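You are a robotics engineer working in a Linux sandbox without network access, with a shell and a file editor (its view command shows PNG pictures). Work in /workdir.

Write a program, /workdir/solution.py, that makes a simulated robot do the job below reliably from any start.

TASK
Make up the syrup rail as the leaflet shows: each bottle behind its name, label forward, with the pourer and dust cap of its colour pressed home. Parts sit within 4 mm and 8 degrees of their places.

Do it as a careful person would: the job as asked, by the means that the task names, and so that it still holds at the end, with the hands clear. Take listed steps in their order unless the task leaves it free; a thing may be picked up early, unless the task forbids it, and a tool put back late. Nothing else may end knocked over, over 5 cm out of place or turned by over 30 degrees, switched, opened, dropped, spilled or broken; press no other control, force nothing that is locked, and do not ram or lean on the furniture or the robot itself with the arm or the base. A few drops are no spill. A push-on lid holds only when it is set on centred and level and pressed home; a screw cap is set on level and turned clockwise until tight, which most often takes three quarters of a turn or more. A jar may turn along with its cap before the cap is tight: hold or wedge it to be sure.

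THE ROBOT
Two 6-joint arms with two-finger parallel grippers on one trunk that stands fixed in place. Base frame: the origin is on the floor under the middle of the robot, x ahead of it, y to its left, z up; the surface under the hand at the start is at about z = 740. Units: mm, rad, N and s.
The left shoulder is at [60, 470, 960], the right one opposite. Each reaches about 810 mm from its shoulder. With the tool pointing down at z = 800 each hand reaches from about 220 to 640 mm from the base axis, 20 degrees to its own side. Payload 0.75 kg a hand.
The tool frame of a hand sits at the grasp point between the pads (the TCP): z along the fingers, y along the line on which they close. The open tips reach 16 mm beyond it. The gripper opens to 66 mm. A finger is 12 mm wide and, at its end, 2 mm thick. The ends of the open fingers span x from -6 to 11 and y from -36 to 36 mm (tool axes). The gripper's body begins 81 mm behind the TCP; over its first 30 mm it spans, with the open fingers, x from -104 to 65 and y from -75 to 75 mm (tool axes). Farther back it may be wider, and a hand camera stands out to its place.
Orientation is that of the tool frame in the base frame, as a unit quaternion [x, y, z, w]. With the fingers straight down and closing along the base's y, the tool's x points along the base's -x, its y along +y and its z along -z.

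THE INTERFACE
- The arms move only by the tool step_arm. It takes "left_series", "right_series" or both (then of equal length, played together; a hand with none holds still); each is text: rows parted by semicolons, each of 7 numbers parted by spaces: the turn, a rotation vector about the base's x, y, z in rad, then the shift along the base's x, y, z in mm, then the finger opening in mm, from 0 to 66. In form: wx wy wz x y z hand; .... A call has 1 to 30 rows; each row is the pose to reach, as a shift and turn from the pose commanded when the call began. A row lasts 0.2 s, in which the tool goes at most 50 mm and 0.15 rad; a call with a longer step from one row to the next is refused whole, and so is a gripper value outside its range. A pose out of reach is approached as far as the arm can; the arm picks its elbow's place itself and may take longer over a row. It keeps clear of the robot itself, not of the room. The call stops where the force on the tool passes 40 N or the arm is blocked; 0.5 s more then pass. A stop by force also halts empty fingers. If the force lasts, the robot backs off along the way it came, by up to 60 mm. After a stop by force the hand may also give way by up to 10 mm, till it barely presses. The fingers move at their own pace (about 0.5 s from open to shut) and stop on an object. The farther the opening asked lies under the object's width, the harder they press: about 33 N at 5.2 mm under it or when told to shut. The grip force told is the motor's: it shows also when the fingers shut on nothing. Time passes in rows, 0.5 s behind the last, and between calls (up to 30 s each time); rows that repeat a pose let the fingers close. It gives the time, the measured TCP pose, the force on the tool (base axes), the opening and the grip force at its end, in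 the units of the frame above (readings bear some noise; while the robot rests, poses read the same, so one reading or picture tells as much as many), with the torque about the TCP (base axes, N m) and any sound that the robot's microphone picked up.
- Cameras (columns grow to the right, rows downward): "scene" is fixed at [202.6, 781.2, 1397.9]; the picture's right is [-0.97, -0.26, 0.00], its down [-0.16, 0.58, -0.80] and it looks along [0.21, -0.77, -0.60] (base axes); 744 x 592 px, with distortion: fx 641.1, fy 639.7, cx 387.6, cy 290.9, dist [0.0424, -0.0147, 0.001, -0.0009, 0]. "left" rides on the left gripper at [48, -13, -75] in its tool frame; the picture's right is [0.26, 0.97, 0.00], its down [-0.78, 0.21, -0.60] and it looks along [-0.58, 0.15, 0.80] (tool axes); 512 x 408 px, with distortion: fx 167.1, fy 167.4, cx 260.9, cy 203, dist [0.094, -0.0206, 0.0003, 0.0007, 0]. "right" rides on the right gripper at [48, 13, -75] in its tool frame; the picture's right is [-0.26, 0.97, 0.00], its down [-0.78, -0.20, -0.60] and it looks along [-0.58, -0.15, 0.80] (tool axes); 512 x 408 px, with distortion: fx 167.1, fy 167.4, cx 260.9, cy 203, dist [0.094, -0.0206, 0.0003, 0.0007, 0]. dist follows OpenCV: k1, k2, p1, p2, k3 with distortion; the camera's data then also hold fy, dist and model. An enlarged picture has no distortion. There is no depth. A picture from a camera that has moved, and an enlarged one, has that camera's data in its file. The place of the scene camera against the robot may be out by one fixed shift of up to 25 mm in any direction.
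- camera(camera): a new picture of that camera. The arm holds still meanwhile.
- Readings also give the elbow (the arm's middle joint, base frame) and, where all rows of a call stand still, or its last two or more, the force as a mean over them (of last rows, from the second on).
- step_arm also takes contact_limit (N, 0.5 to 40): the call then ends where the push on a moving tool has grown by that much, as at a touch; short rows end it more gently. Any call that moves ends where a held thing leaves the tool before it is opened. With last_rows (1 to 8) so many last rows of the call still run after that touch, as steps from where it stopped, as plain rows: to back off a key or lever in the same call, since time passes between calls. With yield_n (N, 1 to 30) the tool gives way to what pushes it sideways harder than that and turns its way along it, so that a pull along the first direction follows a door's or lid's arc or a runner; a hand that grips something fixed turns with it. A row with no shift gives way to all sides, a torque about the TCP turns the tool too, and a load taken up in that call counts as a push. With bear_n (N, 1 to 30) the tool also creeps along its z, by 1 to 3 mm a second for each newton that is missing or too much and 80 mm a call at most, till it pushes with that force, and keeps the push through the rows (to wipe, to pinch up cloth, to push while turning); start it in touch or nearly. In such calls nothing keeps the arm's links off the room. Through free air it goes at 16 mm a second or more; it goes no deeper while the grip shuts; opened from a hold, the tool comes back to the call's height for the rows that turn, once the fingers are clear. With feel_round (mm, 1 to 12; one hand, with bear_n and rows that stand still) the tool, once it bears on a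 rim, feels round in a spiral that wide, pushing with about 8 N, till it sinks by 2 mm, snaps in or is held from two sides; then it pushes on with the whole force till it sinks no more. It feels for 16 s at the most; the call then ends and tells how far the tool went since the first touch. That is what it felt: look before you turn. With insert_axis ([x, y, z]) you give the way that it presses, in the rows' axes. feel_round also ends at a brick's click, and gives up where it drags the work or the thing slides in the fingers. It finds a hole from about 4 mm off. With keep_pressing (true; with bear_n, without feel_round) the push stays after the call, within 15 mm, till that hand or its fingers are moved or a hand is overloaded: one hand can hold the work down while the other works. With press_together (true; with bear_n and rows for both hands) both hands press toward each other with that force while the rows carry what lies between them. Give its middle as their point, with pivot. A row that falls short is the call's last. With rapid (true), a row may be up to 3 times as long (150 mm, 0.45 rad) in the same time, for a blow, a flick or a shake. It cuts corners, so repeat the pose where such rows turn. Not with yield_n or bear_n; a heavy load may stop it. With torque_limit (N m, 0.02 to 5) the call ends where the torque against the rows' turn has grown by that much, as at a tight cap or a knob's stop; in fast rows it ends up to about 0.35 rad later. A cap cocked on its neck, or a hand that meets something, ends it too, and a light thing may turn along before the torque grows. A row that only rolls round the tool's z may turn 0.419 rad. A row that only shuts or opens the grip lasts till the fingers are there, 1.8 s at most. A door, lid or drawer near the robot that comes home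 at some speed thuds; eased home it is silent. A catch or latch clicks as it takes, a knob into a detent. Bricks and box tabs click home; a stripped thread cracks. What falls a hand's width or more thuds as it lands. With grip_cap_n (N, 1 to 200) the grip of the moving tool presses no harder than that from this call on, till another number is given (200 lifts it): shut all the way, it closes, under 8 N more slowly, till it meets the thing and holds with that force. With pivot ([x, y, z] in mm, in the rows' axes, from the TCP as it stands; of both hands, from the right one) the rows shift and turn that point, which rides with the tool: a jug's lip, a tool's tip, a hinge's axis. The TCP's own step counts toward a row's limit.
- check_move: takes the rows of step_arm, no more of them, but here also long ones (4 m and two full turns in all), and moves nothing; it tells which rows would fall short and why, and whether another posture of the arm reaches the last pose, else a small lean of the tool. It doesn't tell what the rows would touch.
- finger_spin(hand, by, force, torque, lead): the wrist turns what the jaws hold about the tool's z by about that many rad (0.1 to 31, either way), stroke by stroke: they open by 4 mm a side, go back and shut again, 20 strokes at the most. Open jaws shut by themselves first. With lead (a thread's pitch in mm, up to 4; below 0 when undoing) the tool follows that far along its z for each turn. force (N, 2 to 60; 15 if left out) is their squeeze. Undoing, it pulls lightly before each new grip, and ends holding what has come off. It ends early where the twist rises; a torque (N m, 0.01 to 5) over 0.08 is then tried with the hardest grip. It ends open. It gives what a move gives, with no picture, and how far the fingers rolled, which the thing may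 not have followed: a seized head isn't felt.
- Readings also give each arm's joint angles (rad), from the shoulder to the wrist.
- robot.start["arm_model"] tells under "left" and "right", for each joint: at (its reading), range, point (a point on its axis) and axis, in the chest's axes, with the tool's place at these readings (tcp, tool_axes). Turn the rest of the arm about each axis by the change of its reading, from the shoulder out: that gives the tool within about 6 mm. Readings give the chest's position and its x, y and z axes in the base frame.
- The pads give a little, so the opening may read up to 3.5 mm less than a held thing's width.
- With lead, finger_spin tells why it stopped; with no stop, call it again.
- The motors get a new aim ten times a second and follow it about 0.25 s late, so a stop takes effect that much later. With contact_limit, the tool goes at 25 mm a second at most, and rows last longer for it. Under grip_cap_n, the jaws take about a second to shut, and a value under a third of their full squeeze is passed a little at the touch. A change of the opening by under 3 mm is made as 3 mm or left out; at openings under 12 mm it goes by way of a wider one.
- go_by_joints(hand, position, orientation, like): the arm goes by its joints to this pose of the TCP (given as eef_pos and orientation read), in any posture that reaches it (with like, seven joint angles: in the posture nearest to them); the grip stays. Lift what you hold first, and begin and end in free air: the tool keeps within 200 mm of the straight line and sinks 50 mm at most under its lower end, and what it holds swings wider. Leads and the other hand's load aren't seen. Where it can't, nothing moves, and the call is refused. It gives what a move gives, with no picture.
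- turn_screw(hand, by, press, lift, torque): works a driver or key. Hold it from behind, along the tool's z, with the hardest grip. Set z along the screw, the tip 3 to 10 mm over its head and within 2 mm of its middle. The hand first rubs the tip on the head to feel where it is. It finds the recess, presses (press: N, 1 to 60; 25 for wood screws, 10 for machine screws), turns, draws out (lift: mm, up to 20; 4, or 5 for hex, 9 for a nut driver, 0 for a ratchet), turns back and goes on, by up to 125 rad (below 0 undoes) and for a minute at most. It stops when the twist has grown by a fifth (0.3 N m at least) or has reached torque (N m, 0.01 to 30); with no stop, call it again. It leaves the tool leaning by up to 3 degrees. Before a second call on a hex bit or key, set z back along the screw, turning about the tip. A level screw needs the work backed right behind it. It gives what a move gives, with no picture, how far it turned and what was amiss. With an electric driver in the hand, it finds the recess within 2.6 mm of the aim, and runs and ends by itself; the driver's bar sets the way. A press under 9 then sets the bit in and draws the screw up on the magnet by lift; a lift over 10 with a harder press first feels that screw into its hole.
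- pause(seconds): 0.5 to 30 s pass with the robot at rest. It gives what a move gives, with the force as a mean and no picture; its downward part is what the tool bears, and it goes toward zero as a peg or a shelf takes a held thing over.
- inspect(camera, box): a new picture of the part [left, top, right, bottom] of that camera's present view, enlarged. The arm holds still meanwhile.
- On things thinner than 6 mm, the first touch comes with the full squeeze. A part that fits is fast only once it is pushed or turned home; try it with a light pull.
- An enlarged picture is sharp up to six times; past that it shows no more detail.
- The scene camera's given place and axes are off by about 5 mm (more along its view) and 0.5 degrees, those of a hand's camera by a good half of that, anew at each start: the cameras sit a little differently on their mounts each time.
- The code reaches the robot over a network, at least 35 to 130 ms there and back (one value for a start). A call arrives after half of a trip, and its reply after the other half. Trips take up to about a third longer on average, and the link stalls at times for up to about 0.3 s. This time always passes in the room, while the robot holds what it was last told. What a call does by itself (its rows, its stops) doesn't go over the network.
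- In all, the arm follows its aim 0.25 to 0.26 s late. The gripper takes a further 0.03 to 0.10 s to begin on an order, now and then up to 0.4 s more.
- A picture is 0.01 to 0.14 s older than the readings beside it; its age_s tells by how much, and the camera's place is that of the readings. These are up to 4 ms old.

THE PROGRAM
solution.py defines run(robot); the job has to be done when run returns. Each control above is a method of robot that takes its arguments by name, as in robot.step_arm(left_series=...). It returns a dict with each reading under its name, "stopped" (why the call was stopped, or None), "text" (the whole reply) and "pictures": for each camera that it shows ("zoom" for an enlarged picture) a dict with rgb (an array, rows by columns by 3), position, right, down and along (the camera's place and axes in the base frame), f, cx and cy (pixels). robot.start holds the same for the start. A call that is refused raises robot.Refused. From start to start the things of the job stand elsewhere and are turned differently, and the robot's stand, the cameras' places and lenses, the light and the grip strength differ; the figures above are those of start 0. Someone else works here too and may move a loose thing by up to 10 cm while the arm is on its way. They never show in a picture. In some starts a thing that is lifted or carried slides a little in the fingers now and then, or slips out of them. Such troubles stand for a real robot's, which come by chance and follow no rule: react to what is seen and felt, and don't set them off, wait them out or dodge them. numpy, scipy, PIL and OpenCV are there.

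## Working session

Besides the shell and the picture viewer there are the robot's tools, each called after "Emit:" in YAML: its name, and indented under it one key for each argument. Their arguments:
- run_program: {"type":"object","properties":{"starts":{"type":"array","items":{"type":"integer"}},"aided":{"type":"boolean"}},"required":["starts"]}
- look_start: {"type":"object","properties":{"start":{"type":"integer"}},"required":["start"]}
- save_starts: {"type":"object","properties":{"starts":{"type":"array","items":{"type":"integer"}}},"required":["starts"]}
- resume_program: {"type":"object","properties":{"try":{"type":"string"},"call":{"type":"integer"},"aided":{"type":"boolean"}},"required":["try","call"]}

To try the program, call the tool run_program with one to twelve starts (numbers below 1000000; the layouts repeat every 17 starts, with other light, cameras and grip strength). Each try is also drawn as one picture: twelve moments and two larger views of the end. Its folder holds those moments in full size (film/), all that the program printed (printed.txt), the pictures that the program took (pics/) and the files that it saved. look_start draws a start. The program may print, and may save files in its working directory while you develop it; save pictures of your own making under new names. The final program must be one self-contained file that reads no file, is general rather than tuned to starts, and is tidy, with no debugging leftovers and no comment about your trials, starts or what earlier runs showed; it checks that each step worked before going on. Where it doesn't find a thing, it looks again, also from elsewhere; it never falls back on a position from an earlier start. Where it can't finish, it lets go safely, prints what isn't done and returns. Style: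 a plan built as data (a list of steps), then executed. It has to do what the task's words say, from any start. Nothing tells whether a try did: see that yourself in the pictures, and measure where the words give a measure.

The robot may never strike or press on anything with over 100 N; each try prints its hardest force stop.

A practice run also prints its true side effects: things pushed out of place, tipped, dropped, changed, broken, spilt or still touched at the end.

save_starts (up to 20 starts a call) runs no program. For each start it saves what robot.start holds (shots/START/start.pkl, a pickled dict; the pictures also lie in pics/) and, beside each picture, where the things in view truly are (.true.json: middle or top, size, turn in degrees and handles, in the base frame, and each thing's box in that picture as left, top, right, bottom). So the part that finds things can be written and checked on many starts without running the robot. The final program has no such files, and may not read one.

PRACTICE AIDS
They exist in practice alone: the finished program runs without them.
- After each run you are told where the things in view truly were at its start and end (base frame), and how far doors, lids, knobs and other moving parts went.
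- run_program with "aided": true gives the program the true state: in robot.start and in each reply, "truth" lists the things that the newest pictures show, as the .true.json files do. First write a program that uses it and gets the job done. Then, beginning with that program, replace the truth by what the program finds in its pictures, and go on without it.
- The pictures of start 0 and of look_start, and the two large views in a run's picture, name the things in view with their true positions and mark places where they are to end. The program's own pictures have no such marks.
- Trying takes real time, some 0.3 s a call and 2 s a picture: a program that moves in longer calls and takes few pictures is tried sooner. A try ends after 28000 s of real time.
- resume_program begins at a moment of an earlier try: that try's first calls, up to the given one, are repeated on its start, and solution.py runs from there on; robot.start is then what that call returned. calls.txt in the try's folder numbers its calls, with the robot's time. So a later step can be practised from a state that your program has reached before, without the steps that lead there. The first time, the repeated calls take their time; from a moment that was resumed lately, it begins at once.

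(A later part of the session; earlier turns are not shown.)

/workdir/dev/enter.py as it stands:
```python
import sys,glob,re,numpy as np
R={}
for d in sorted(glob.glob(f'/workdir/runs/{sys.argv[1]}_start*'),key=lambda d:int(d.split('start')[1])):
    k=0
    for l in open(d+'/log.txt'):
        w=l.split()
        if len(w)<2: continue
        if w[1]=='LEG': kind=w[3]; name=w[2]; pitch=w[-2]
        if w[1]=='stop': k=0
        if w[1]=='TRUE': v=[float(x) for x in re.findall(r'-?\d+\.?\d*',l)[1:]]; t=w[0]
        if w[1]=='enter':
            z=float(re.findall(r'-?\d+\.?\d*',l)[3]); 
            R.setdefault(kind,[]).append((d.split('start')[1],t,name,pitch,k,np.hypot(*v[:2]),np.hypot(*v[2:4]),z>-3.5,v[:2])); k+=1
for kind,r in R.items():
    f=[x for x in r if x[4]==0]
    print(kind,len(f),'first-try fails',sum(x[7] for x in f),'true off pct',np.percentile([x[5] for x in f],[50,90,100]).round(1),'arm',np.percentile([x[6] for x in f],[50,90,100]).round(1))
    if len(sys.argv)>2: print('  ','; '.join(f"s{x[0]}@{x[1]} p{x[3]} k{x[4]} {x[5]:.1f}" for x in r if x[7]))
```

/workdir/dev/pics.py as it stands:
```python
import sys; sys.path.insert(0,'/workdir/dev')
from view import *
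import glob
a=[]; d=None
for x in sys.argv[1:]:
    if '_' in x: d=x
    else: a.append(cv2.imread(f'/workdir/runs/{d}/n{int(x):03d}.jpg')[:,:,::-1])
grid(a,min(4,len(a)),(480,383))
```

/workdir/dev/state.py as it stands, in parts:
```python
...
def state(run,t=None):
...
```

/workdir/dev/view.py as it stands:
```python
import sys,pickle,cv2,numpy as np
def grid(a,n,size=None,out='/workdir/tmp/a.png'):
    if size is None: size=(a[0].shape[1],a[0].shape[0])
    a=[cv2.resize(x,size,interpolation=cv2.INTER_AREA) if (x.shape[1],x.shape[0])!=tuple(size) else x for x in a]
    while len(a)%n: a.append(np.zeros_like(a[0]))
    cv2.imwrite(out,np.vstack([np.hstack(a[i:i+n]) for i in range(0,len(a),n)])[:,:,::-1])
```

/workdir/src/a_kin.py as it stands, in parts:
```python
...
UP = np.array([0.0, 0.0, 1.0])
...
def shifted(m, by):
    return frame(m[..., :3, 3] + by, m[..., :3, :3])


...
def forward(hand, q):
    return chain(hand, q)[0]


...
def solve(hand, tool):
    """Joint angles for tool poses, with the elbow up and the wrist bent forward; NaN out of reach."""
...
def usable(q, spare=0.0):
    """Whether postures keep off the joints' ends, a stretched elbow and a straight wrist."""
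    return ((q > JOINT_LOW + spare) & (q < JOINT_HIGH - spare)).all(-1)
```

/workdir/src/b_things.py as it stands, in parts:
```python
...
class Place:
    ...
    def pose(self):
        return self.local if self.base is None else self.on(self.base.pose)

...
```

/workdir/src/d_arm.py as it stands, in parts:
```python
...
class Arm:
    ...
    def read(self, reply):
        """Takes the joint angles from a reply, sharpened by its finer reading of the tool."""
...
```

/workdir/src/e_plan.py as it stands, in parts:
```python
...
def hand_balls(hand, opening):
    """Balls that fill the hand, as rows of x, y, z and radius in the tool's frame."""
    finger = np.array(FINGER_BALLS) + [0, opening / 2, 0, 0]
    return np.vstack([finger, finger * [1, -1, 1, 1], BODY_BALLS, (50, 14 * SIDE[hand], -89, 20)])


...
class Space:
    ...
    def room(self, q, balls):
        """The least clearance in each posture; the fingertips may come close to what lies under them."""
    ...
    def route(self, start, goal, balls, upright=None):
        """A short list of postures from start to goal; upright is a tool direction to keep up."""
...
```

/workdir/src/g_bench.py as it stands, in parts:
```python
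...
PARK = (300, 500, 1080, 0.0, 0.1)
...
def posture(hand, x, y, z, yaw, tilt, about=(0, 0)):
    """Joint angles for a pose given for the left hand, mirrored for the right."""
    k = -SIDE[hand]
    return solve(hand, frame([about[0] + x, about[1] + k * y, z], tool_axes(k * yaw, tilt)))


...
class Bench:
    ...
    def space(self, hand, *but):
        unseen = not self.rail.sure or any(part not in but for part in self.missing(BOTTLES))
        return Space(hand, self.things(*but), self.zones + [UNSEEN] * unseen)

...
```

View /workdir/tmp/a.png

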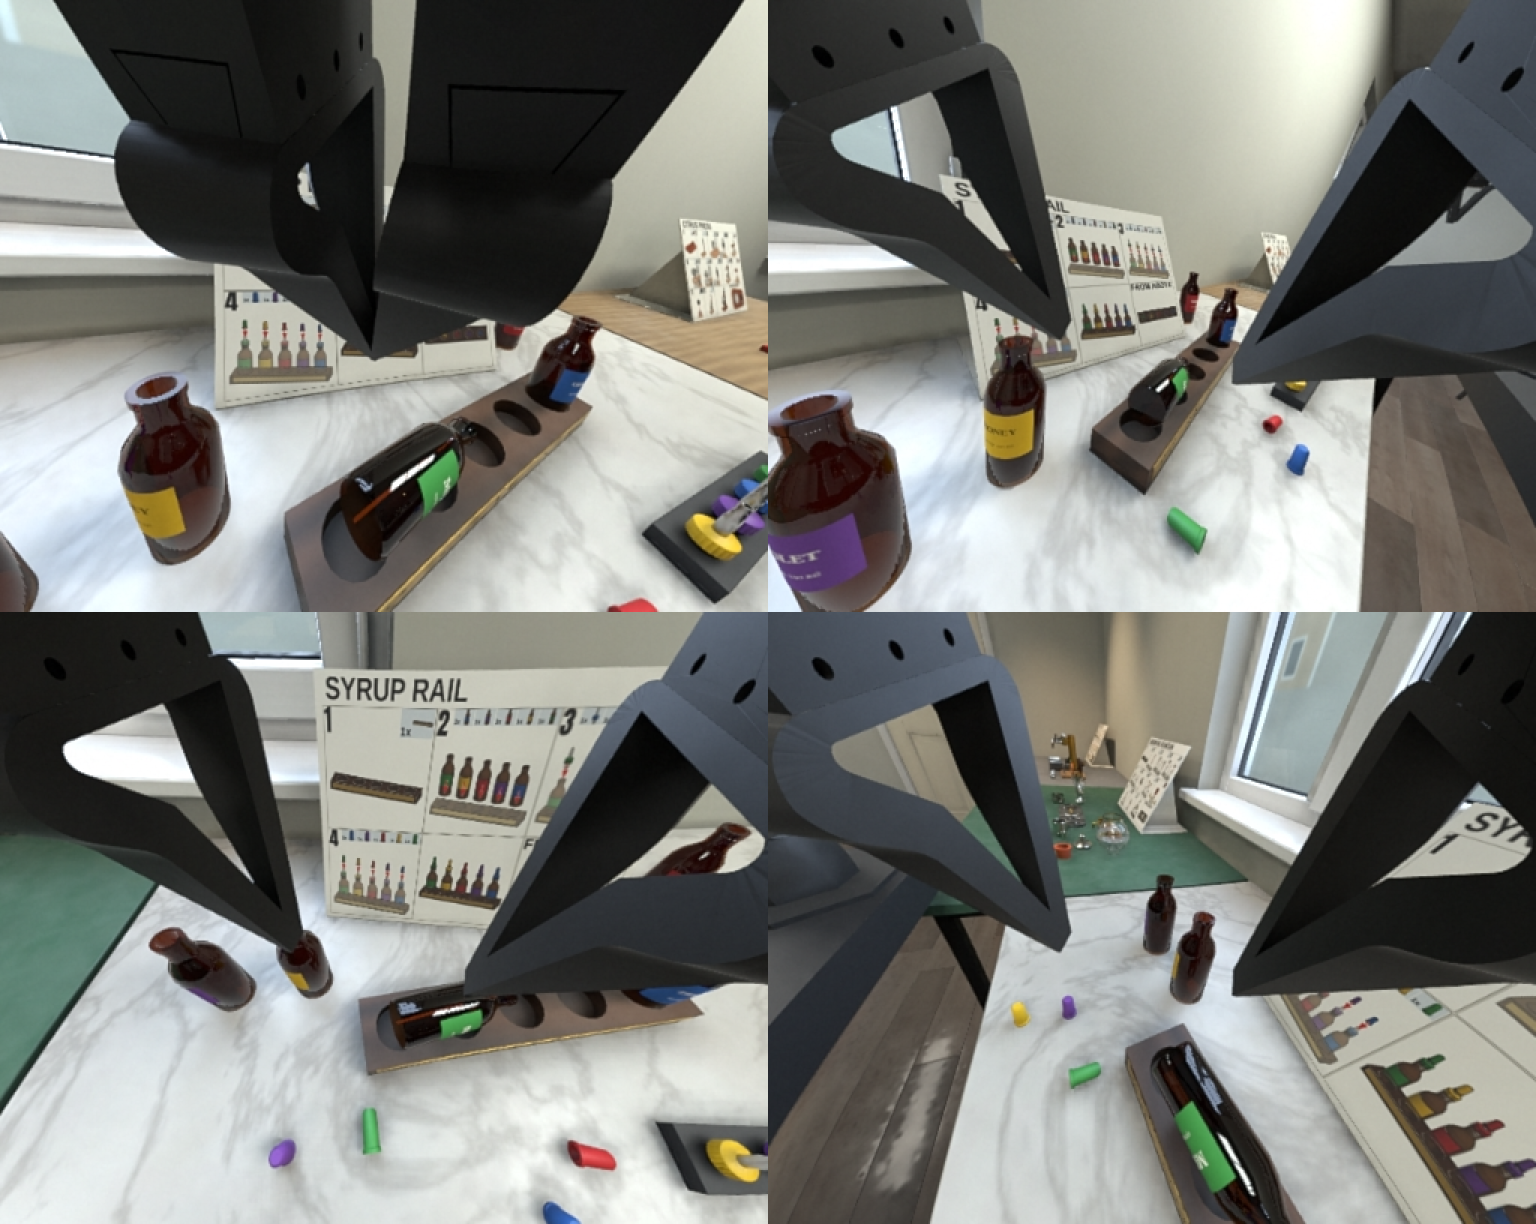

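```bash
cd /workdir && for f in runs/0{1[5-9],2*,3*}_start*/log.txt; do grep -n -E "REPLY.*(left|slip|no longer)|no longer held" $f | head -3 | while IFS=: read n rest; do echo "$(basename $(dirname $f)) | $(sed -n "$((n-2))p" $f | cut -c1-48) | $(sed -n "$((n-1))p" $f | cut -c1-48) | $(echo $rest | cut -c1-60)"; done; done | grep -v "TROUBLE.*| *[0-9]* TROUBLE" | head -50
```

```text
018_start0 |  |  | 4 REPLY None {"left joints allow a turn about the tool's z o
018_start0 | 4 REPLY None {"left joints allow a turn about th | 8 REPLY None {"right joints allow a turn about t | 13 REPLY None {"left joints allow a turn about the tool's z 
018_start0 | 8 REPLY None {"right joints allow a turn about t | 13 REPLY None {"left joints allow a turn about t | 15 REPLY None {"left joints allow a turn about the tool's z 
018_start10 |  |  | 6 REPLY None {"left joints allow a turn about the tool's z o
018_start10 | 6 REPLY None {"left joints allow a turn about th | 8 REPLY None {"right joints allow a turn about t | 13 REPLY None {"left joints allow a turn about the tool's z 
018_start10 | 8 REPLY None {"right joints allow a turn about t | 13 REPLY None {"left joints allow a turn about t | 15 REPLY None {"left joints allow a turn about the tool's z 
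019_start7 | 224 label 72 [2.  6.1 1.1]  | 231 grip orgeat bottle right 0.5 24.9 [0.5 1.1 2 | 233 REPLY stopped in row 5 (right hand): the held thing left
025_start18 | 196 label 37 [-0.6  1.1  0.6]  | 196 stop table [456.  32. 740.] 1.0  | 198 REPLY stopped in row 6 (left hand): the held thing left 
025_start22 | 416 stop home [492.  65. 750.] 1.0  | 416 vantage 1.6 [-32. -13.   0.] 1.7 [  44. -106 | 419 REPLY stopped in row 5 (right hand): the held thing left
025_start29 | 232 label 72 [-1.5  3.6  1.1]  | 243 grip orgeat bottle right 0.5 24.9 [ 0.1 -0.  | 245 REPLY stopped in row 5 (right hand): the held thing left
025_start29 | 284 label 72 [1.5 3.6 2.1]  | 289 grip orgeat bottle right 0.5 24.9 [ 0.2 -0.1 | 291 REPLY stopped in row 5 (right hand): the held thing left
025_start32 | 474 label 78 [ 6.9 15.6  5.4]  | 483 grip honey bottle right 0.75 24.0 [0.2 0.4 0 | 485 REPLY stopped in row 5 (right hand): the held thing left
026_start26 | 1021 held purple pourer 0.7 0.92 [10.5 -0.1 14.4 | 1021 target violet bottle 0.0 0.0 [0. 0. 0.] #11 | 1023 REPLY stopped in row 4 (right hand): the held thing lef
026_start28 | 188 label 72 [-5.2 19.6  1.1]  | 188 stop table [384.  44. 740.] 1.0  | 190 REPLY stopped in row 5 (left hand): the held thing left 
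028_start26 | 1571 press 23 [ 0.1  0.4 -0.8] [ 15.  -11.8  30. | 1573 press 26 [-0.1  0.6 -1. ] [ 9.7 -7.4 32. ]  | 1574 REPLY stopped in row 3 (left hand): the force on the to
029_start49 | 1034 press 23 [ 0.4  0.6 -1.3] [ 7.  -5.5 26.3]  | 1036 press 26 [ 0.4  0.6 -1.5] [ 1.   0.3 27. ]  | 1037 REPLY stopped in row 3 (left hand): the force on the to
030_start55 | 190 label 74 [ 7.  18.1  3.1]  | 201 grip orgeat bottle left 0.5 24.9 [ 0.8 -0.   | 203 REPLY stopped in row 5 (left hand): the held thing left 
030_start56 | 413 stop home [492.  65. 750.] 1.0  | 413 vantage 7.1 [0. 0. 0.] 7.2 [32. 13.  0.] hov | 416 REPLY stopped in row 5 (right hand): the held thing left
031_start56 | 256 label 73 [-1.   4.6  1.6]  | 260 grip mint bottle left 0.5 24.8 [-0.1 -0.7  1 | 262 REPLY stopped in row 6 (left hand): the held thing left sed: invalid option -- '1'
Usage: sed [OPTION]... {script-only-if-no-other-script} [input-file]...

  -n, --quiet, --silent
                 suppress automatic printing of pattern space
      --debug
                 annotate program execution
  -e script, --expression=script
                 add the script to the commands to be executed
  -f script-file, --file=script-file
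                 add the contents of script-file to the commands to be executed
  --follow-symlinks
                 follow symlinks when processing in place
  -i[SUFFIX], --in-place[=SUFFIX]
                 edit files in place (makes backup if SUFFIX supplied)
  -l N, --line-length=N
                 specify the desired line-wrap length for the 'l' command
  --posix
                 disable all GNU extensions.
  -E, -r, --regexp-extended
                 use extended regular expressions in the script
                 (for portability use POSIX -E).
  -s, --separate
                 consider files as separate rather than as a single,
                 continuous long stream.
      --sandbox
                 operate in sandbox mode (disable e/r/w commands).
  -u, --unbuffered
                 load minimal amounts of data from the input files and flush
                 the output buffers more often
  -z, --null-data
                 separate lines by NUL characters
      --help     display this help and exit
      --version  output version information and exit

If no -e, --expression, -f, or --file option is given, then the first
non-option argument is taken as the sed script to interpret.  All
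remaining arguments are names of input files; if no input files are
specified, then the standard input is read.

GNU sed home page: <https://www.gnu.org/software/sed/>.
General help using GNU software: <https://www.gnu.org/gethelp/>.
sed: -e expression #1, char 2: invalid usage of line address 0
sed: invalid option -- '1'
Usage: sed [OPTION]... {script-only-if-no-other-script} [input-file]...

  -n, --quiet, --silent
                 suppress automatic printing of pattern space
      --debug
                 annotate program execution
  -e script, --expression=script
                 add the script to the commands to be executed
  -f script-file, --file=script-file
                 add the contents of script-file to the commands to be executed
  --follow-symlinks
                 follow symlinks when processing in place
  -i[SUFFIX], --in-place[=SUFFIX]
                 edit files in place (makes backup if SUFFIX supplied)
  -l N, --line-length=N
                 specify the desired line-wrap length for the 'l' command
  --posix
                 disable all GNU extensions.
  -E, -r, --regexp-extended
                 use extended regular expressions in the script
                 (for portability use POSIX -E).
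  -s, --separate
                 consider files as separate rather than as a single,
                 continuous long stream.
      --sandbox
                 operate in sandbox mode (disable e/r/w commands).
  -u, --unbuffered
                 load minimal amounts of data from the input files and flush
                 the output buffers more often
  -z, --null-data
                 separate lines by NUL characters
      --help     display this help and exit
      --version  output version information and exit

If no -e, --expression, -f, or --file option is given, then the first
non-option argument is taken as the sed script to interpret.  All
remaining arguments are names of input files; if no input files are
specified, then the standard input is read.

GNU sed home page: <https://www.gnu.org/software/sed/>.
General help using GNU software: <https://www.gnu.org/gethelp/>.
sed: -e expression #1, char 2: invalid usage of line address 0
```

```bash
cd /workdir && dev/lg 031_start59 -A45 "^338 identify" | head -60; echo; dev/lg 031_start56 "LEG|TROUBLE|grip|stop |stands|REPLY|FELL" | head -70
```

```text
338 identify orgeatB 0.2 1 #28
338 LEG orgeatB right -1.4 31.0 
348 rest orgeatB 0.61 0.9 [11.1 0.3 15.4] #29
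351 rest orgeatB 0.73 0.67 [-9.3 -5.9 18.3] #30
364 grip orgeatB right -1.4 47.9 [-0.8 -0.8 -1.] 
366 held orgeatB 0.88 0.59 [0.6 -0.2 2.8] [-3.5 4.6 0.2] #31
366 stop table [624. -138. 765.] 0.0 
371 held orgeatB 0.89 0.64 [0.9 0.1 2.2] [0.4 -0.6 -0.] #32
375 down [-0.7 0.3 2.1] [-17.3 -8.4 -0.7] 
379 rest orgeatB 0.91 1.0 [0.8 2.3 -0.5] #33
379 LEG orgeatB right 1.57 20.8 
392 rest orgeatB 0.85 0.86 [-0.6 -1.6 -1.6] #34
394 rest orgeatB 0.94 0.8 [0.2 0.4 1.2] #35
406 grip orgeatB right 1.57 47.5 [0.5 -0.7 -1.1] 
408 held orgeatB 0.88 0.62 [1.2 -1. 3.5] [-0. -0.3 -0.] #36
408 stop rail [517. -1. 750.] 1.0 
408 vantage 4.8 [-69. -29. 0.] 6.7 [-32. 13. 0.] hover [np.float64(7.1)] 
422 held orgeatB 0.8 0.62 [1.8 -0.7 3.1] [0.3 0.1 0.] #37
422 label 10 [-79. 2.1 182.9] 
422 target rail 1.0 0.04 [-1. -0.6 0.3] #38
422 TROUBLE no clear way was found 
434 held orgeatB 0.79 0.61 [2.1 -0.7 2.8] [-0. 0. 0.] #39
434 label 10 [-0.4 2.6 2.1] 
434 stop table [606. -104. 765.] 0.0 
434 TROUBLE no clear way was found 
438 held orgeatB 0.79 0.62 [1.5 -0.9 3.3] [0.2 -0.1 0.] #40
438 label 10 [0. 2.1 2.1] 
438 stop table [624. -138. 765.] 0.0 
438 TROUBLE no clear way was found 
441 held orgeatB 0.79 0.62 [1.5 -0.9 3.3] [-0.1 -0.2 0.] #41
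441 label 10 [-0.4 2.6 2.1] 
441 TROUBLE no place was found for the orgeatB 
476 TROUBLE no clear way was found 
476 TROUBLE no clear way was found 
476 TROUBLE no clear way was found 
476 TROUBLE no clear way was found 
476 TROUBLE no clear way was found 
476 TROUBLE no clear way was found 
476 TROUBLE no clear way was found 
476 TROUBLE no clear way was found 
476 TROUBLE no clear way was found 
476 TROUBLE no clear way was found 
476 TROUBLE no clear way was found 
476 TROUBLE no clear way was found 
476 TROUBLE no clear way was found 
476 TROUBLE no clear way was found 

187 LEG mintB right 0.5 9.6 
207 grip mintB right 0.5 24.5 [-0.1 0.7 -0.] 
209 stop rail [488. -9. 750.] 1.0 
238 LEG mintB left 0.5 4.0 
260 grip mintB left 0.5 24.8 [-0.1 -0.7 1.4] 
262 REPLY stopped in row 6 (left hand): the held thing left the tool; the commanded pose is now the 
262 TROUBLE the left arm stopped: stopped in row 6 (left hand): the held thing left the tool; the commanded po
269 LEG mintB left 0.5 4.1 
286 grip mintB left 0.5 24.8 [-0.1 -0.1 -0.7] 
287 stop home [499. 213. 750.] 1.0 
310 stands mintB 3.0 2.3 2.1 
310 LEG honeyB left 1.0 12.3 
331 grip honeyB left 1.0 24.8 [0.1 -0. -0.1] 
332 stop table [600. 368. 740.] 1.0 
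345 LEG honeyB left 0.5 4.3 
362 grip honeyB left 0.5 24.8 [-0.9 0.6 -1.] 
363 stop home [495. 139. 750.] 1.0 
388 FELL ([407.0, 148.0, 779.0], 113) 
388 TROUBLE dropped 
408 LEG honeyB left 1.1 12.1 
427 TROUBLE this is not where it was: honeyB 
447 LEG honeyB left 1.35 13.1 
491 grip honeyB left 1.35 46.1 [7. -5. 4.8] 
492 stop table [612. 344. 740.] 1.0 
533 LEG honeyB left 0.5 4.4 
558 grip honeyB left 0.5 24.8 [-0.3 0.1 -0.7] 
560 stop home [495. 139. 750.] 1.0 
572 TROUBLE the rail is not where it was 
575 stop table [612. 344. 740.] 1.0 
575 TROUBLE no clear way was found 
579 stop table [600. 380. 740.] 1.0 
579 TROUBLE no clear way was found 
583 stop table [576. 416. 740.] 1.0 
583 TROUBLE no clear way was found 
588 TROUBLE no place was found for the honeyB 
651 LEG honeyB left 1.57 13.7 
692 grip honeyB left 1.57 44.6 [5.1 1.3 1.] 
694 stop table [612. 344. 740.] 1.0 
760 LEG honeyB left 0.5 4.4 
778 grip honeyB left 0.5 24.5 [-0.4 0.5 0.3] 
780 stop home [496. 139. 750.] 1.0 
826 stands honeyB 6.1 21.3 2.1 
826 LEG honeyB left 0.5 4.2 
854 grip honeyB left 0.5 24.8 [-0.1 1. 0.5] 
867 stands honeyB 6.6 1.3 1.1 
867 LEG orgeatB left 0.75 5.6 
883 grip orgeatB left 0.75 24.1 [0.1 0.6 -0.2] 
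885 stop home [485. -82. 750.] 1.0 
997 TROUBLE the orgeatB does not go into its place 
998 stop rail [488. -8. 750.] 1.0 
1022 LEG orgeatB right 0.5 4.0 
1044 grip orgeatB right 0.5 24.1 [1.2 0.8 0.2] 
1046 stop home [485. -82. 750.] 1.0 
1096 stands orgeatB 2.9 -1.2 1.6 
1096 LEG violetB left 0.5 4.4 
1107 TROUBLE this is not where it was: redC 
1122 LEG violetB left 0.5 4.4 
1146 grip violetB left 0.5 24.8 [0.1 0.3 -1.3] 
1148 stop home [488. -8. 750.] 1.0 
1179 stands violetB 3.6 -1.2 0.6 
1179 LEG berryB right 1.25 15.0 
1205 grip berryB right 1.25 24.1 [-0.1 -0.7 -1.3] 
1206 stop table [612. -220. 740.] 1.0 
1218 LEG berryB right 0.75 5.7 
1231 grip berryB right 0.75 24.1 [-0.1 -0.5 -0.9] 
1233 stop home [492. 65. 750.] 1.0 
1258 stands berryB 4.7 -0.7 1.1 
1258 LEG yellowP left 0.25 4.4 
1287 grip yellowP left 0.25 25.2 [-0.6 0.5 -1.3] 
1289 stop home [500. 141. 872.] 1.0 
```

```bash
cd /workdir && sed -n 60,156p src/a_kin.py; OMP_NUM_THREADS=1 python3 - <<'E'
exec(open('dev/state.py').read())
for run,lo,hi,h in(('031_start59',405,480,'right'),('031_start56',558,590,'left')):
    K=pickle.load(open(f'runs/{run}/keep.pkl','rb')); off=K[5]['offsets'][h]
    for m in K[2]:
        if lo<=m['t']<=hi: q=m['got']+off; T=forward(h,q); print(round(m['t']),m['hand'],q.round(2),T[:3,3].round(),T[:3,2].round(2),solve(h,T).round(2)-q.round(2))
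E
```

```text
    m[..., i, j] = -m[..., j, i]
    return m


def rot(vector):
    return Rotation.from_rotvec(vector).as_matrix()


def rotvec(matrix):
    return Rotation.from_matrix(matrix).as_rotvec()


def swing(a, b):
    """The shortest rotation that takes direction a to direction b."""
    c = np.cross(a, b)
    return rot(unit(c) * np.arctan2(norm(c), np.dot(a, b)))


def frame(position, axes=np.eye(3)):
    position, axes = np.asarray(position, float), np.asarray(axes, float)
    m = np.zeros(np.broadcast_shapes(position.shape[:-1], axes.shape[:-2]) + (4, 4))
    m[..., :3, :3], m[..., :3, 3], m[..., 3, 3] = axes, position, 1
    return m


def inverse(m):
    axes = np.swapaxes(m[..., :3, :3], -1, -2)
    return frame(-(axes @ m[..., :3, 3:])[..., 0], axes)


def apply(m, points):
    return np.asarray(points, float) @ np.swapaxes(m[..., :3, :3], -1, -2) + (
        m[..., None, :3, 3] if m.ndim > 2 else m[:3, 3])


def shifted(m, by):
    return frame(m[..., :3, 3] + by, m[..., :3, :3])


def between(a, b, shares):
    """Poses on the straight way from a to b."""
    shares = np.asarray(shares, float)[:, None]
    spin = rotvec(b[:3, :3] @ a[:3, :3].T)
    return frame(a[:3, 3] + shares * (b[:3, 3] - a[:3, 3]), rot(shares * spin) @ a[:3, :3])


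def tool_axes(yaw, tilt):
    """Fingers leaning by tilt from straight down toward the heading yaw, closing level."""
    return turn(2, yaw) @ turn(1, np.pi / 2 - np.asarray(tilt)) @ FLANGE


def chain(hand, q):
    """Tool pose, and a point on and the direction of each joint axis."""
    q, s = np.asarray(q, float), SIDE[hand]
    waist = turn(2, s * q[..., 0])
    elbow = SHOULDER[hand] + (waist @ turn(1, q[..., 1] + UPPER_BEND))[..., 2] * UPPER_ARM
    forearm = waist @ turn(1, q[..., 1] + q[..., 2] - np.pi / 2)
    wrist = elbow + forearm[..., 0] * FOREARM
    rolled = forearm @ turn(0, s * q[..., 3])
    flange = rolled @ turn(1, q[..., 4]) @ turn(0, s * q[..., 5])
    base = np.broadcast_to(SHOULDER[hand], elbow.shape)
    points = np.stack([base, base, elbow, wrist, wrist, wrist], -2)
    axes = np.stack([s * waist[..., 2], waist[..., 1], waist[..., 1], s * forearm[..., 0],
                     rolled[..., 1], s * flange[..., 0]], -2)
    return frame(wrist + flange[..., 0] * HAND, flange @ FLANGE), points, axes


def forward(hand, q):
    return chain(hand, q)[0]


def levers(hand, q, point, direction):
    """Torque at each joint, in N m for each newton along direction at point."""
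    _, points, axes = chain(hand, q)
    arms = np.asarray(point)[..., None, :] - points
    return (np.cross(arms, np.asarray(direction)[..., None, :]) * axes).sum(-1) / 1000


def solve(hand, tool):
    """Joint angles for tool poses, with the elbow up and the wrist bent forward; NaN out of reach."""
    s = SIDE[hand]
    d = tool[..., :3, 3] - HAND * tool[..., :3, 2] - SHOULDER[hand]
    span = norm(d)
    with np.errstate(invalid="ignore"):
        lift = np.arccos((UPPER_ARM ** 2 + span ** 2 - FOREARM ** 2) / (2 * UPPER_ARM * span))
        bend = np.arccos((span ** 2 - UPPER_ARM ** 2 - FOREARM ** 2) / (2 * UPPER_ARM * FOREARM))
    q1 = np.arctan2(norm(d[..., :2]), d[..., 2]) - lift - UPPER_BEND
    q2 = bend + UPPER_BEND
    forearm = turn(2, heading(d)) @ turn(1, q1 + q2 - np.pi / 2)
    m = np.swapaxes(forearm, -1, -2) @ tool[..., :3, :3] @ FLANGE.T
    return np.stack([s * heading(d), q1, q2, s * np.arctan2(m[..., 1, 0], -m[..., 2, 0]),
                     np.arccos(np.clip(m[..., 0, 0], -1, 1)), s * np.arctan2(m[..., 0, 1], m[..., 0, 2])], -1)


def usable(q, spare=0.0):
    """Whether postures keep off the joints' ends, a stretched elbow and a straight wrist."""
    return ((q > JOINT_LOW + spare) & (q < JOINT_HIGH - spare)).all(-1)
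408 right [ 0.45  0.98  0.93 -0.11  0.98  2.09] [ 622. -218.  787.] [ 0.27  0.03 -0.96] [0. 0. 0. 0. 0. 0.]
422 right [ 1.1   0.82  1.73 -2.25  1.17  2.7 ] [444. -27. 875.] [0.95 0.3  0.01] [0. 0. 0. 0. 0. 0.]
434 right [ 1.1   0.79  1.73 -2.24  1.16  2.68] [444. -27. 888.] [0.95 0.3  0.01] [0. 0. 0. 0. 0. 0.]
438 right [ 1.1   0.74  1.74 -2.23  1.14  2.65] [445. -25. 906.] [0.95 0.3  0.01] [0. 0. 0. 0. 0. 0.]
441 right [ 1.1   0.7   1.74 -2.21  1.11  2.61] [445. -24. 924.] [0.95 0.3  0.01] [0. 0. 0. 0. 0. 0.]
445 right [ 1.11  0.7   1.74 -2.23  1.12  2.63] [444. -23. 923.] [0.95 0.3  0.02] [0. 0. 0. 0. 0. 0.]
447 right [ 1.11  0.73  1.74 -2.22  1.13  2.63] [445. -25. 914.] [0.96 0.3  0.01] [0. 0. 0. 0. 0. 0.]
448 right [ 1.11  0.74  1.73 -2.23  1.14  2.65] [444. -23. 910.] [0.95 0.3  0.02] [0. 0. 0. 0. 0. 0.]
450 right [ 1.11  0.76  1.73 -2.23  1.15  2.66] [444. -24. 903.] [0.95 0.3  0.01] [0. 0. 0. 0. 0. 0.]
452 right [ 1.11  0.77  1.72 -2.23  1.15  2.66] [444. -23. 896.] [0.95 0.3  0.01] [0. 0. 0. 0. 0. 0.]
453 right [ 1.11  0.79  1.72 -2.24  1.16  2.68] [444. -23. 890.] [0.95 0.3  0.01] [0. 0. 0. 0. 0. 0.]
455 right [ 1.11  0.81  1.71 -2.24  1.17  2.68] [444. -24. 884.] [0.95 0.3  0.01] [0. 0. 0. 0. 0. 0.]
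456 right [ 1.11  0.82  1.71 -2.25  1.18  2.69] [444. -24. 878.] [0.95 0.3  0.02] [0. 0. 0. 0. 0. 0.]
458 right [ 1.11  0.84  1.7  -2.25  1.18  2.7 ] [444. -24. 872.] [0.95 0.3  0.02] [0. 0. 0. 0. 0. 0.]
460 right [ 1.11  0.86  1.69 -2.25  1.19  2.71] [444. -24. 866.] [0.95 0.3  0.02] [0. 0. 0. 0. 0. 0.]
461 right [ 1.11  0.87  1.69 -2.26  1.19  2.72] [444. -23. 861.] [0.95 0.31 0.02] [0. 0. 0. 0. 0. 0.]
463 right [ 1.11  0.89  1.68 -2.26  1.2   2.72] [445. -23. 855.] [0.95 0.3  0.01] [0. 0. 0. 0. 0. 0.]
464 right [ 1.11  0.9   1.68 -2.27  1.2   2.74] [444. -23. 849.] [0.95 0.3  0.01] [0. 0. 0. 0. 0. 0.]
466 right [ 1.1   0.92  1.67 -2.27  1.21  2.74] [445. -24. 842.] [0.95 0.3  0.01] [0. 0. 0. 0. 0. 0.]
468 right [ 1.11  0.94  1.66 -2.27  1.22  2.75] [445. -24. 835.] [0.95 0.3  0.01] [0. 0. 0. 0. 0. 0.]
469 right [ 1.11  0.95  1.66 -2.27  1.22  2.76] [444. -24. 831.] [0.95 0.3  0.02] [0. 0. 0. 0. 0. 0.]
471 right [ 1.11  0.97  1.65 -2.27  1.23  2.76] [444. -24. 824.] [0.95 0.3  0.01] [0. 0. 0. 0. 0. 0.]
473 right [ 1.11  0.98  1.64 -2.28  1.24  2.77] [445. -22. 824.] [0.95 0.3  0.03] [0. 0. 0. 0. 0. 0.]
476 right [ 1.19  0.93  1.78 -2.22  1.32  2.82] [400. -38. 820.] [0.95 0.3  0.02] [0. 0. 0. 0. 0. 0.]
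560 left [ 0.27  0.53  1.43 -0.22  0.7   0.41] [620. 345. 899.] [ 0.49  0.01 -0.87] [0. 0. 0. 0. 0. 0.]
572 left [ 0.49  0.73  0.96  0.48  1.47 -1.72] [495. 135. 929.] [-0.22 -0.4  -0.89] [0. 0. 0. 0. 0. 0.]
575 left [ 0.49  0.7   0.97  0.46  1.47 -1.69] [494. 136. 943.] [-0.19 -0.4  -0.9 ] [0. 0. 0. 0. 0. 0.]
579 left [ 0.5   0.67  0.97  0.44  1.47 -1.68] [493. 137. 955.] [-0.17 -0.39 -0.91] [0. 0. 0. 0. 0. 0.]
583 left [ 0.51  0.65  0.97  0.42  1.47 -1.66] [492. 137. 964.] [-0.15 -0.38 -0.91] [0. 0. 0. 0. 0. 0.]
588 left [ 0.51  0.65  0.96  0.4   1.49 -1.64] [491. 139. 970.] [-0.14 -0.36 -0.92] [0. 0. 0. 0. 0. 0.]
```

```bash
cd /workdir && sed -n 1,40p src/a_kin.py; OMP_NUM_THREADS=1 python3 - <<'E'
exec(open('dev/state.py').read())
b=state('031_start59',476); h='right'
p=[x for x in b.parts if x.name=='orgeat bottle'][0]; p.sure=False; print(p.pose[:3,3])
q=np.array([1.19,0.93,1.78,-2.22,1.32,2.82]); S=b.space(h); B=hand_balls(h,63)
for up in (0,35,80,130,190):
    qq=solve(h,shifted(forward(h,q),UP*up)); print(up,qq,usable(qq),S.room(qq[None],B))
try: print(S.route(q,posture(h,*PARK),B))
except Trouble as e: print(e)
p.sure=True;S=b.space(h)
for up in (0,35,80,130,190):
    qq=solve(h,shifted(forward(h,q),UP*up)); print(up,qq,usable(qq),S.room(qq[None],B))
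try: print(S.route(q,posture(h,*PARK),B))
except Trouble as e: print(e)
E
```

```text
"""Makes up the syrup rail: bottles behind their names, then their pourers, then their dust caps.

Things are found by laying their shapes onto the hand cameras' pictures. Each part is measured again just
before it is taken, in the fingers, and against the place that it goes into. The plan stands in run().
Lengths are in mm, angles in rad, and a pose is a 4 x 4 matrix in the base frame.
"""

import contextlib
import copy
import itertools

import cv2
import numpy as np
from scipy.optimize import least_squares
from scipy.sparse.csgraph import dijkstra
from scipy.spatial.transform import Rotation

# ---------------------------------------------------------------- geometry

UP = np.array([0.0, 0.0, 1.0])
HANDS = ("left", "right")
SIDE = {"left": -1.0, "right": 1.0}
SHOULDER = {"left": np.array([60.0, 470.0, 960.0]), "right": np.array([60.0, -470.0, 960.0])}
UPPER_ARM, UPPER_BEND, FOREARM, HAND = 305.85, 0.19595, 300.0, 199.9
JOINT_LOW = np.array([-1.5, -1.2, 0.4, -2.92, 0.17, -2.92])
JOINT_HIGH = np.array([1.7, 1.16, 2.7, 2.92, 2.1, 2.92])
FLANGE = np.array([[0.0, 0.0, 1.0], [0.0, 1.0, 0.0], [-1.0, 0.0, 0.0]])


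def norm(v):
    return np.linalg.norm(v, axis=-1)


def unit(v):
    v = np.asarray(v, float)
    return v / np.maximum(norm(v), 1e-12)[..., None]


def wrap(angle):
    return (angle + np.pi) % (2 * np.pi) - np.pi
[453.14 -20.84 740.  ]
0 [ 1.19  0.93  1.78 -2.22  1.32  2.82] True [-107.93]
35 [ 1.19  0.83  1.83 -2.21  1.29  2.77] True [-103.43]
80 [ 1.19  0.7   1.87 -2.19  1.24  2.7 ] True [-58.43]
130 [ 1.19  0.57  1.89 -2.15  1.17  2.6 ] True [-10.69]
190 [ 1.19  0.42  1.88 -2.09  1.09  2.45] True [28.39]
no clear way was found
0 [ 1.19  0.93  1.78 -2.22  1.32  2.82] True [-29.41]
35 [ 1.19  0.83  1.83 -2.21  1.29  2.77] True [-24.45]
80 [ 1.19  0.7   1.87 -2.19  1.24  2.7 ] True [-22.53]
130 [ 1.19  0.57  1.89 -2.15  1.17  2.6 ] True [-10.69]
190 [ 1.19  0.42  1.88 -2.09  1.09  2.45] True [28.39]
[[-0.14 -0.45  1.94  0.01  1.55 -0.14]]
```

```bash
cd /workdir && dev/lg 031_start56 -A32 "^883 grip" | grep -v label; dev/lg 031_start56 -B3 "^572 TROUBLE"; dev/lg 031_start52 "LEG|TROUBLE|grip .*B|FELL" | head -30
```

```text
883 grip orgeatB left 0.75 24.1 [0.1 0.6 -0.2] 
885 held orgeatB 0.79 0.64 [1.2 0.1 -0.7] [-0.1 -0.1 -0.] #78
885 stop home [485. -82. 750.] 1.0 
885 vantage 1.3 [-32. 13. 0.] 1.4 [-29. 69. 0.] hover [np.float64(2.5)] 
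896 held orgeatB 0.82 0.63 [1.1 0.2 -0.7] [-0.2 -0.6 -0.] #79
896 target rail 1.0 0.07 [1.7 1.3 3.2] #80
898 held orgeatB 0.94 0.63 [1.5 0. -1.1] [0.2 0.4 0.] #81
908 TRUE [1.3 2.6] arm [-0.6 3.3] 
912 enter [0. -2.3 -0.7] [3.7 -6.4 12.] 
916 held orgeatB 0.76 0.66 [1.5 0.1 -1.1] [1.4 0.7 -0.] #82
916 target rail 0.74 0.17 [2.3 1.7 3.4] #83
920 held orgeatB 0.93 0.65 [2. 0.1 -1.6] [0.3 0.1 -0.] #84
930 TRUE [1.3 0.6] arm [-0.3 1.3] 
934 enter [3.5 -2.8 -0.5] [1.2 -2.2 8.8] 
936 held orgeatB 0.89 0.68 [2. 0. -1.7] [0.4 1. 0.] #85
946 TRUE [1.3 3.6] arm [2.4 2.2] 
949 enter [3.4 -2.7 -0.8] [-5.6 10.1 8.2] 
951 held orgeatB 0.89 0.69 [2.1 0.1 -2.] [1.2 0.1 -0.] #86
962 TRUE [2.3 -0.4] arm [-0.5 2.] 
966 enter [2.1 -1.6 -0.4] [3.4 -5.5 12.7] 
967 held orgeatB 0.89 0.69 [2.3 0.1 -2.1] [0.1 0.8 -0.] #87
977 TRUE [1.3 -2.4] arm [1.9 -0.8] 
981 enter [2.9 -1.7 1.1] [-2.7 4.2 10.9] 
982 held orgeatB 0.83 0.69 [5.2 -0.1 -2.2] [0.8 0.9 -0.] #88
572 held honeyB 0.79 0.81 [0.7 -0.2 -1.] [0.1 -0.1 -0.] #52
572 label 2 [5. 3.6 182.9] 
572 target rail 0.41 0.2 [-1.8 -0.2 2.2] #53
572 TROUBLE the rail is not where it was 
185 LEG orgeatB left 0.5 9.3 
202 grip orgeatB left 0.5 24.4 [0.6 0.9 -1.6] 
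220 LEG orgeatB right 0.5 4.0 
248 grip orgeatB right 0.5 24.4 [-0.1 -0.6 -1.5] 
278 LEG violetB left 0.5 9.4 
302 grip violetB left 0.5 24.4 [0.4 -0.2 0.3] 
319 LEG violetB right 0.5 4.1 
342 grip violetB right 0.5 24.2 [0.6 -0.1 -1.2] 
365 FELL ([459.0, -123.0, 763.0], 92) 
365 TROUBLE dropped 
620 LEG mintB left 0.5 inf 
620 TROUBLE no way was found to take the mintB 
905 LEG mintB left 0.5 inf 
905 TROUBLE no way was found to take the mintB 
935 LEG mintB left 0.5 inf 
935 TROUBLE no way was found to take the mintB 
975 LEG mintB right 0.5 9.4 
1003 grip mintB right 0.5 25.1 [2. -1.5 2.] 
1024 LEG mintB left 0.5 4.2 
1052 grip mintB left 0.5 24.9 [1.6 -0.4 1.3] 
1078 LEG honeyB left 1.0 12.8 
1103 grip honeyB left 1.0 24.9 [0.7 0.5 1.] 
1123 LEG honeyB left 0.5 4.7 
1142 grip honeyB left 0.5 24.8 [0.3 -0.3 1.] 
1199 LEG berryB right 1.25 14.2 
1224 grip berryB right 1.25 24.4 [-0. 0.5 1.5] 
1237 LEG berryB right 0.5 5.1 
1258 grip berryB right 0.5 24.9 [0.1 -0.2 -0.5] 
1286 LEG violetB right 1.35 13.7 
1312 grip violetB right 1.35 48.4 [0.2 0.9 3.] 
```

```bash
cd /workdir && python3 dev/pics.py 031_start56 53 80 83 85; dev/lg 031_start52 -A22 "^365 TROUBLE"; python3 dev/enter.py 029 | tail -8
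```

```text
365 TROUBLE dropped 
371 again violetB 0.2 0 #35
400 identify violetB -0.15 2 #36
474 identify violetB -0.48 2 #37
484 identify violetB -0.26 2 #38
552 identify violetB -0.48 2 #39
560 identify violetB -0.46 2 #40
610 identify violetB -0.48 2 #41
620 identify violetB -0.2 2 #42
620 LEG mintB left 0.5 inf 
620 TROUBLE no way was found to take the mintB 
630 again violetB 0.41 1 #43
676 identify violetB -0.16 2 #44
686 identify violetB -0.23 2 #45
759 identify violetB -0.48 2 #46
769 identify violetB -0.21 2 #47
837 identify violetB -0.48 2 #48
845 identify violetB -0.44 2 #49
896 identify violetB -0.48 2 #50
905 identify violetB -0.21 2 #51
905 LEG mintB left 0.5 inf 
905 TROUBLE no way was found to take the mintB 
935 identify violetB -0.25 2 #52
bottle 63 first-try fails 15 true off pct [1.5 3.2 5. ] arm [0.8 1.9 3.4]
pourer 55 first-try fails 3 true off pct [1.  1.8 2.8] arm [0.5 1.1 2.6]
dust 55 first-try fails 5 true off pct [1.  2.  2.2] arm [0.4 1.5 2.5]
```

View /workdir/tmp/a.png

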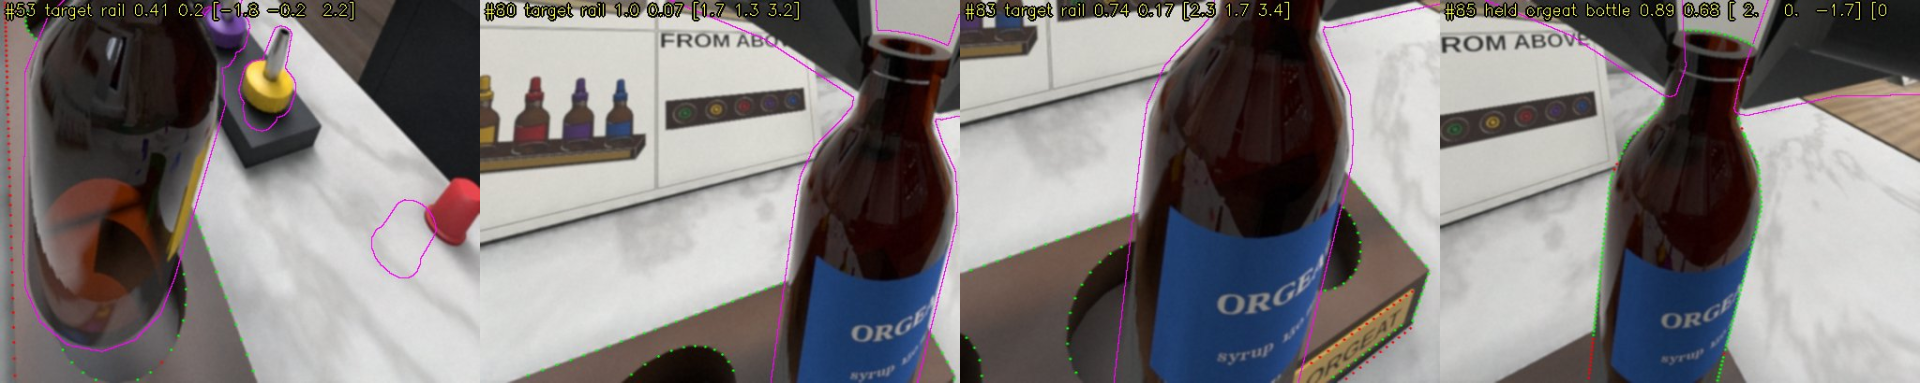

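```bash
cd /workdir && dev/lg 031_start52 "violetB" | sed -n 28,42p;  python3 dev/pics.py 031_start52 36 38 42 44 45 47 51 52
```

```text
769 identify violetB -0.21 2 #47
837 identify violetB -0.48 2 #48
845 identify violetB -0.44 2 #49
896 identify violetB -0.48 2 #50
905 identify violetB -0.21 2 #51
935 identify violetB -0.25 2 #52
963 identify violetB -0.24 2 #53
975 identify violetB 0.08 2 #54
1286 LEG violetB right 1.35 13.7 
1300 rest violetB 0.86 0.93 [-4.4 -2. -5.] #96
1302 rest violetB 0.9 0.78 [0.1 -1.7 2.5] #97
1312 grip violetB right 1.35 48.4 [0.2 0.9 3.] 
1314 held violetB 0.77 0.64 [2.9 -0.3 5.7] [-1.9 -1.5 -0.] #98
1334 held violetB 0.72 0.63 [3.8 -0.3 5.3] [-0.1 -0.3 -0.] #99
1343 rest violetB 0.83 0.89 [-0.8 -2.8 1.1] #100
```

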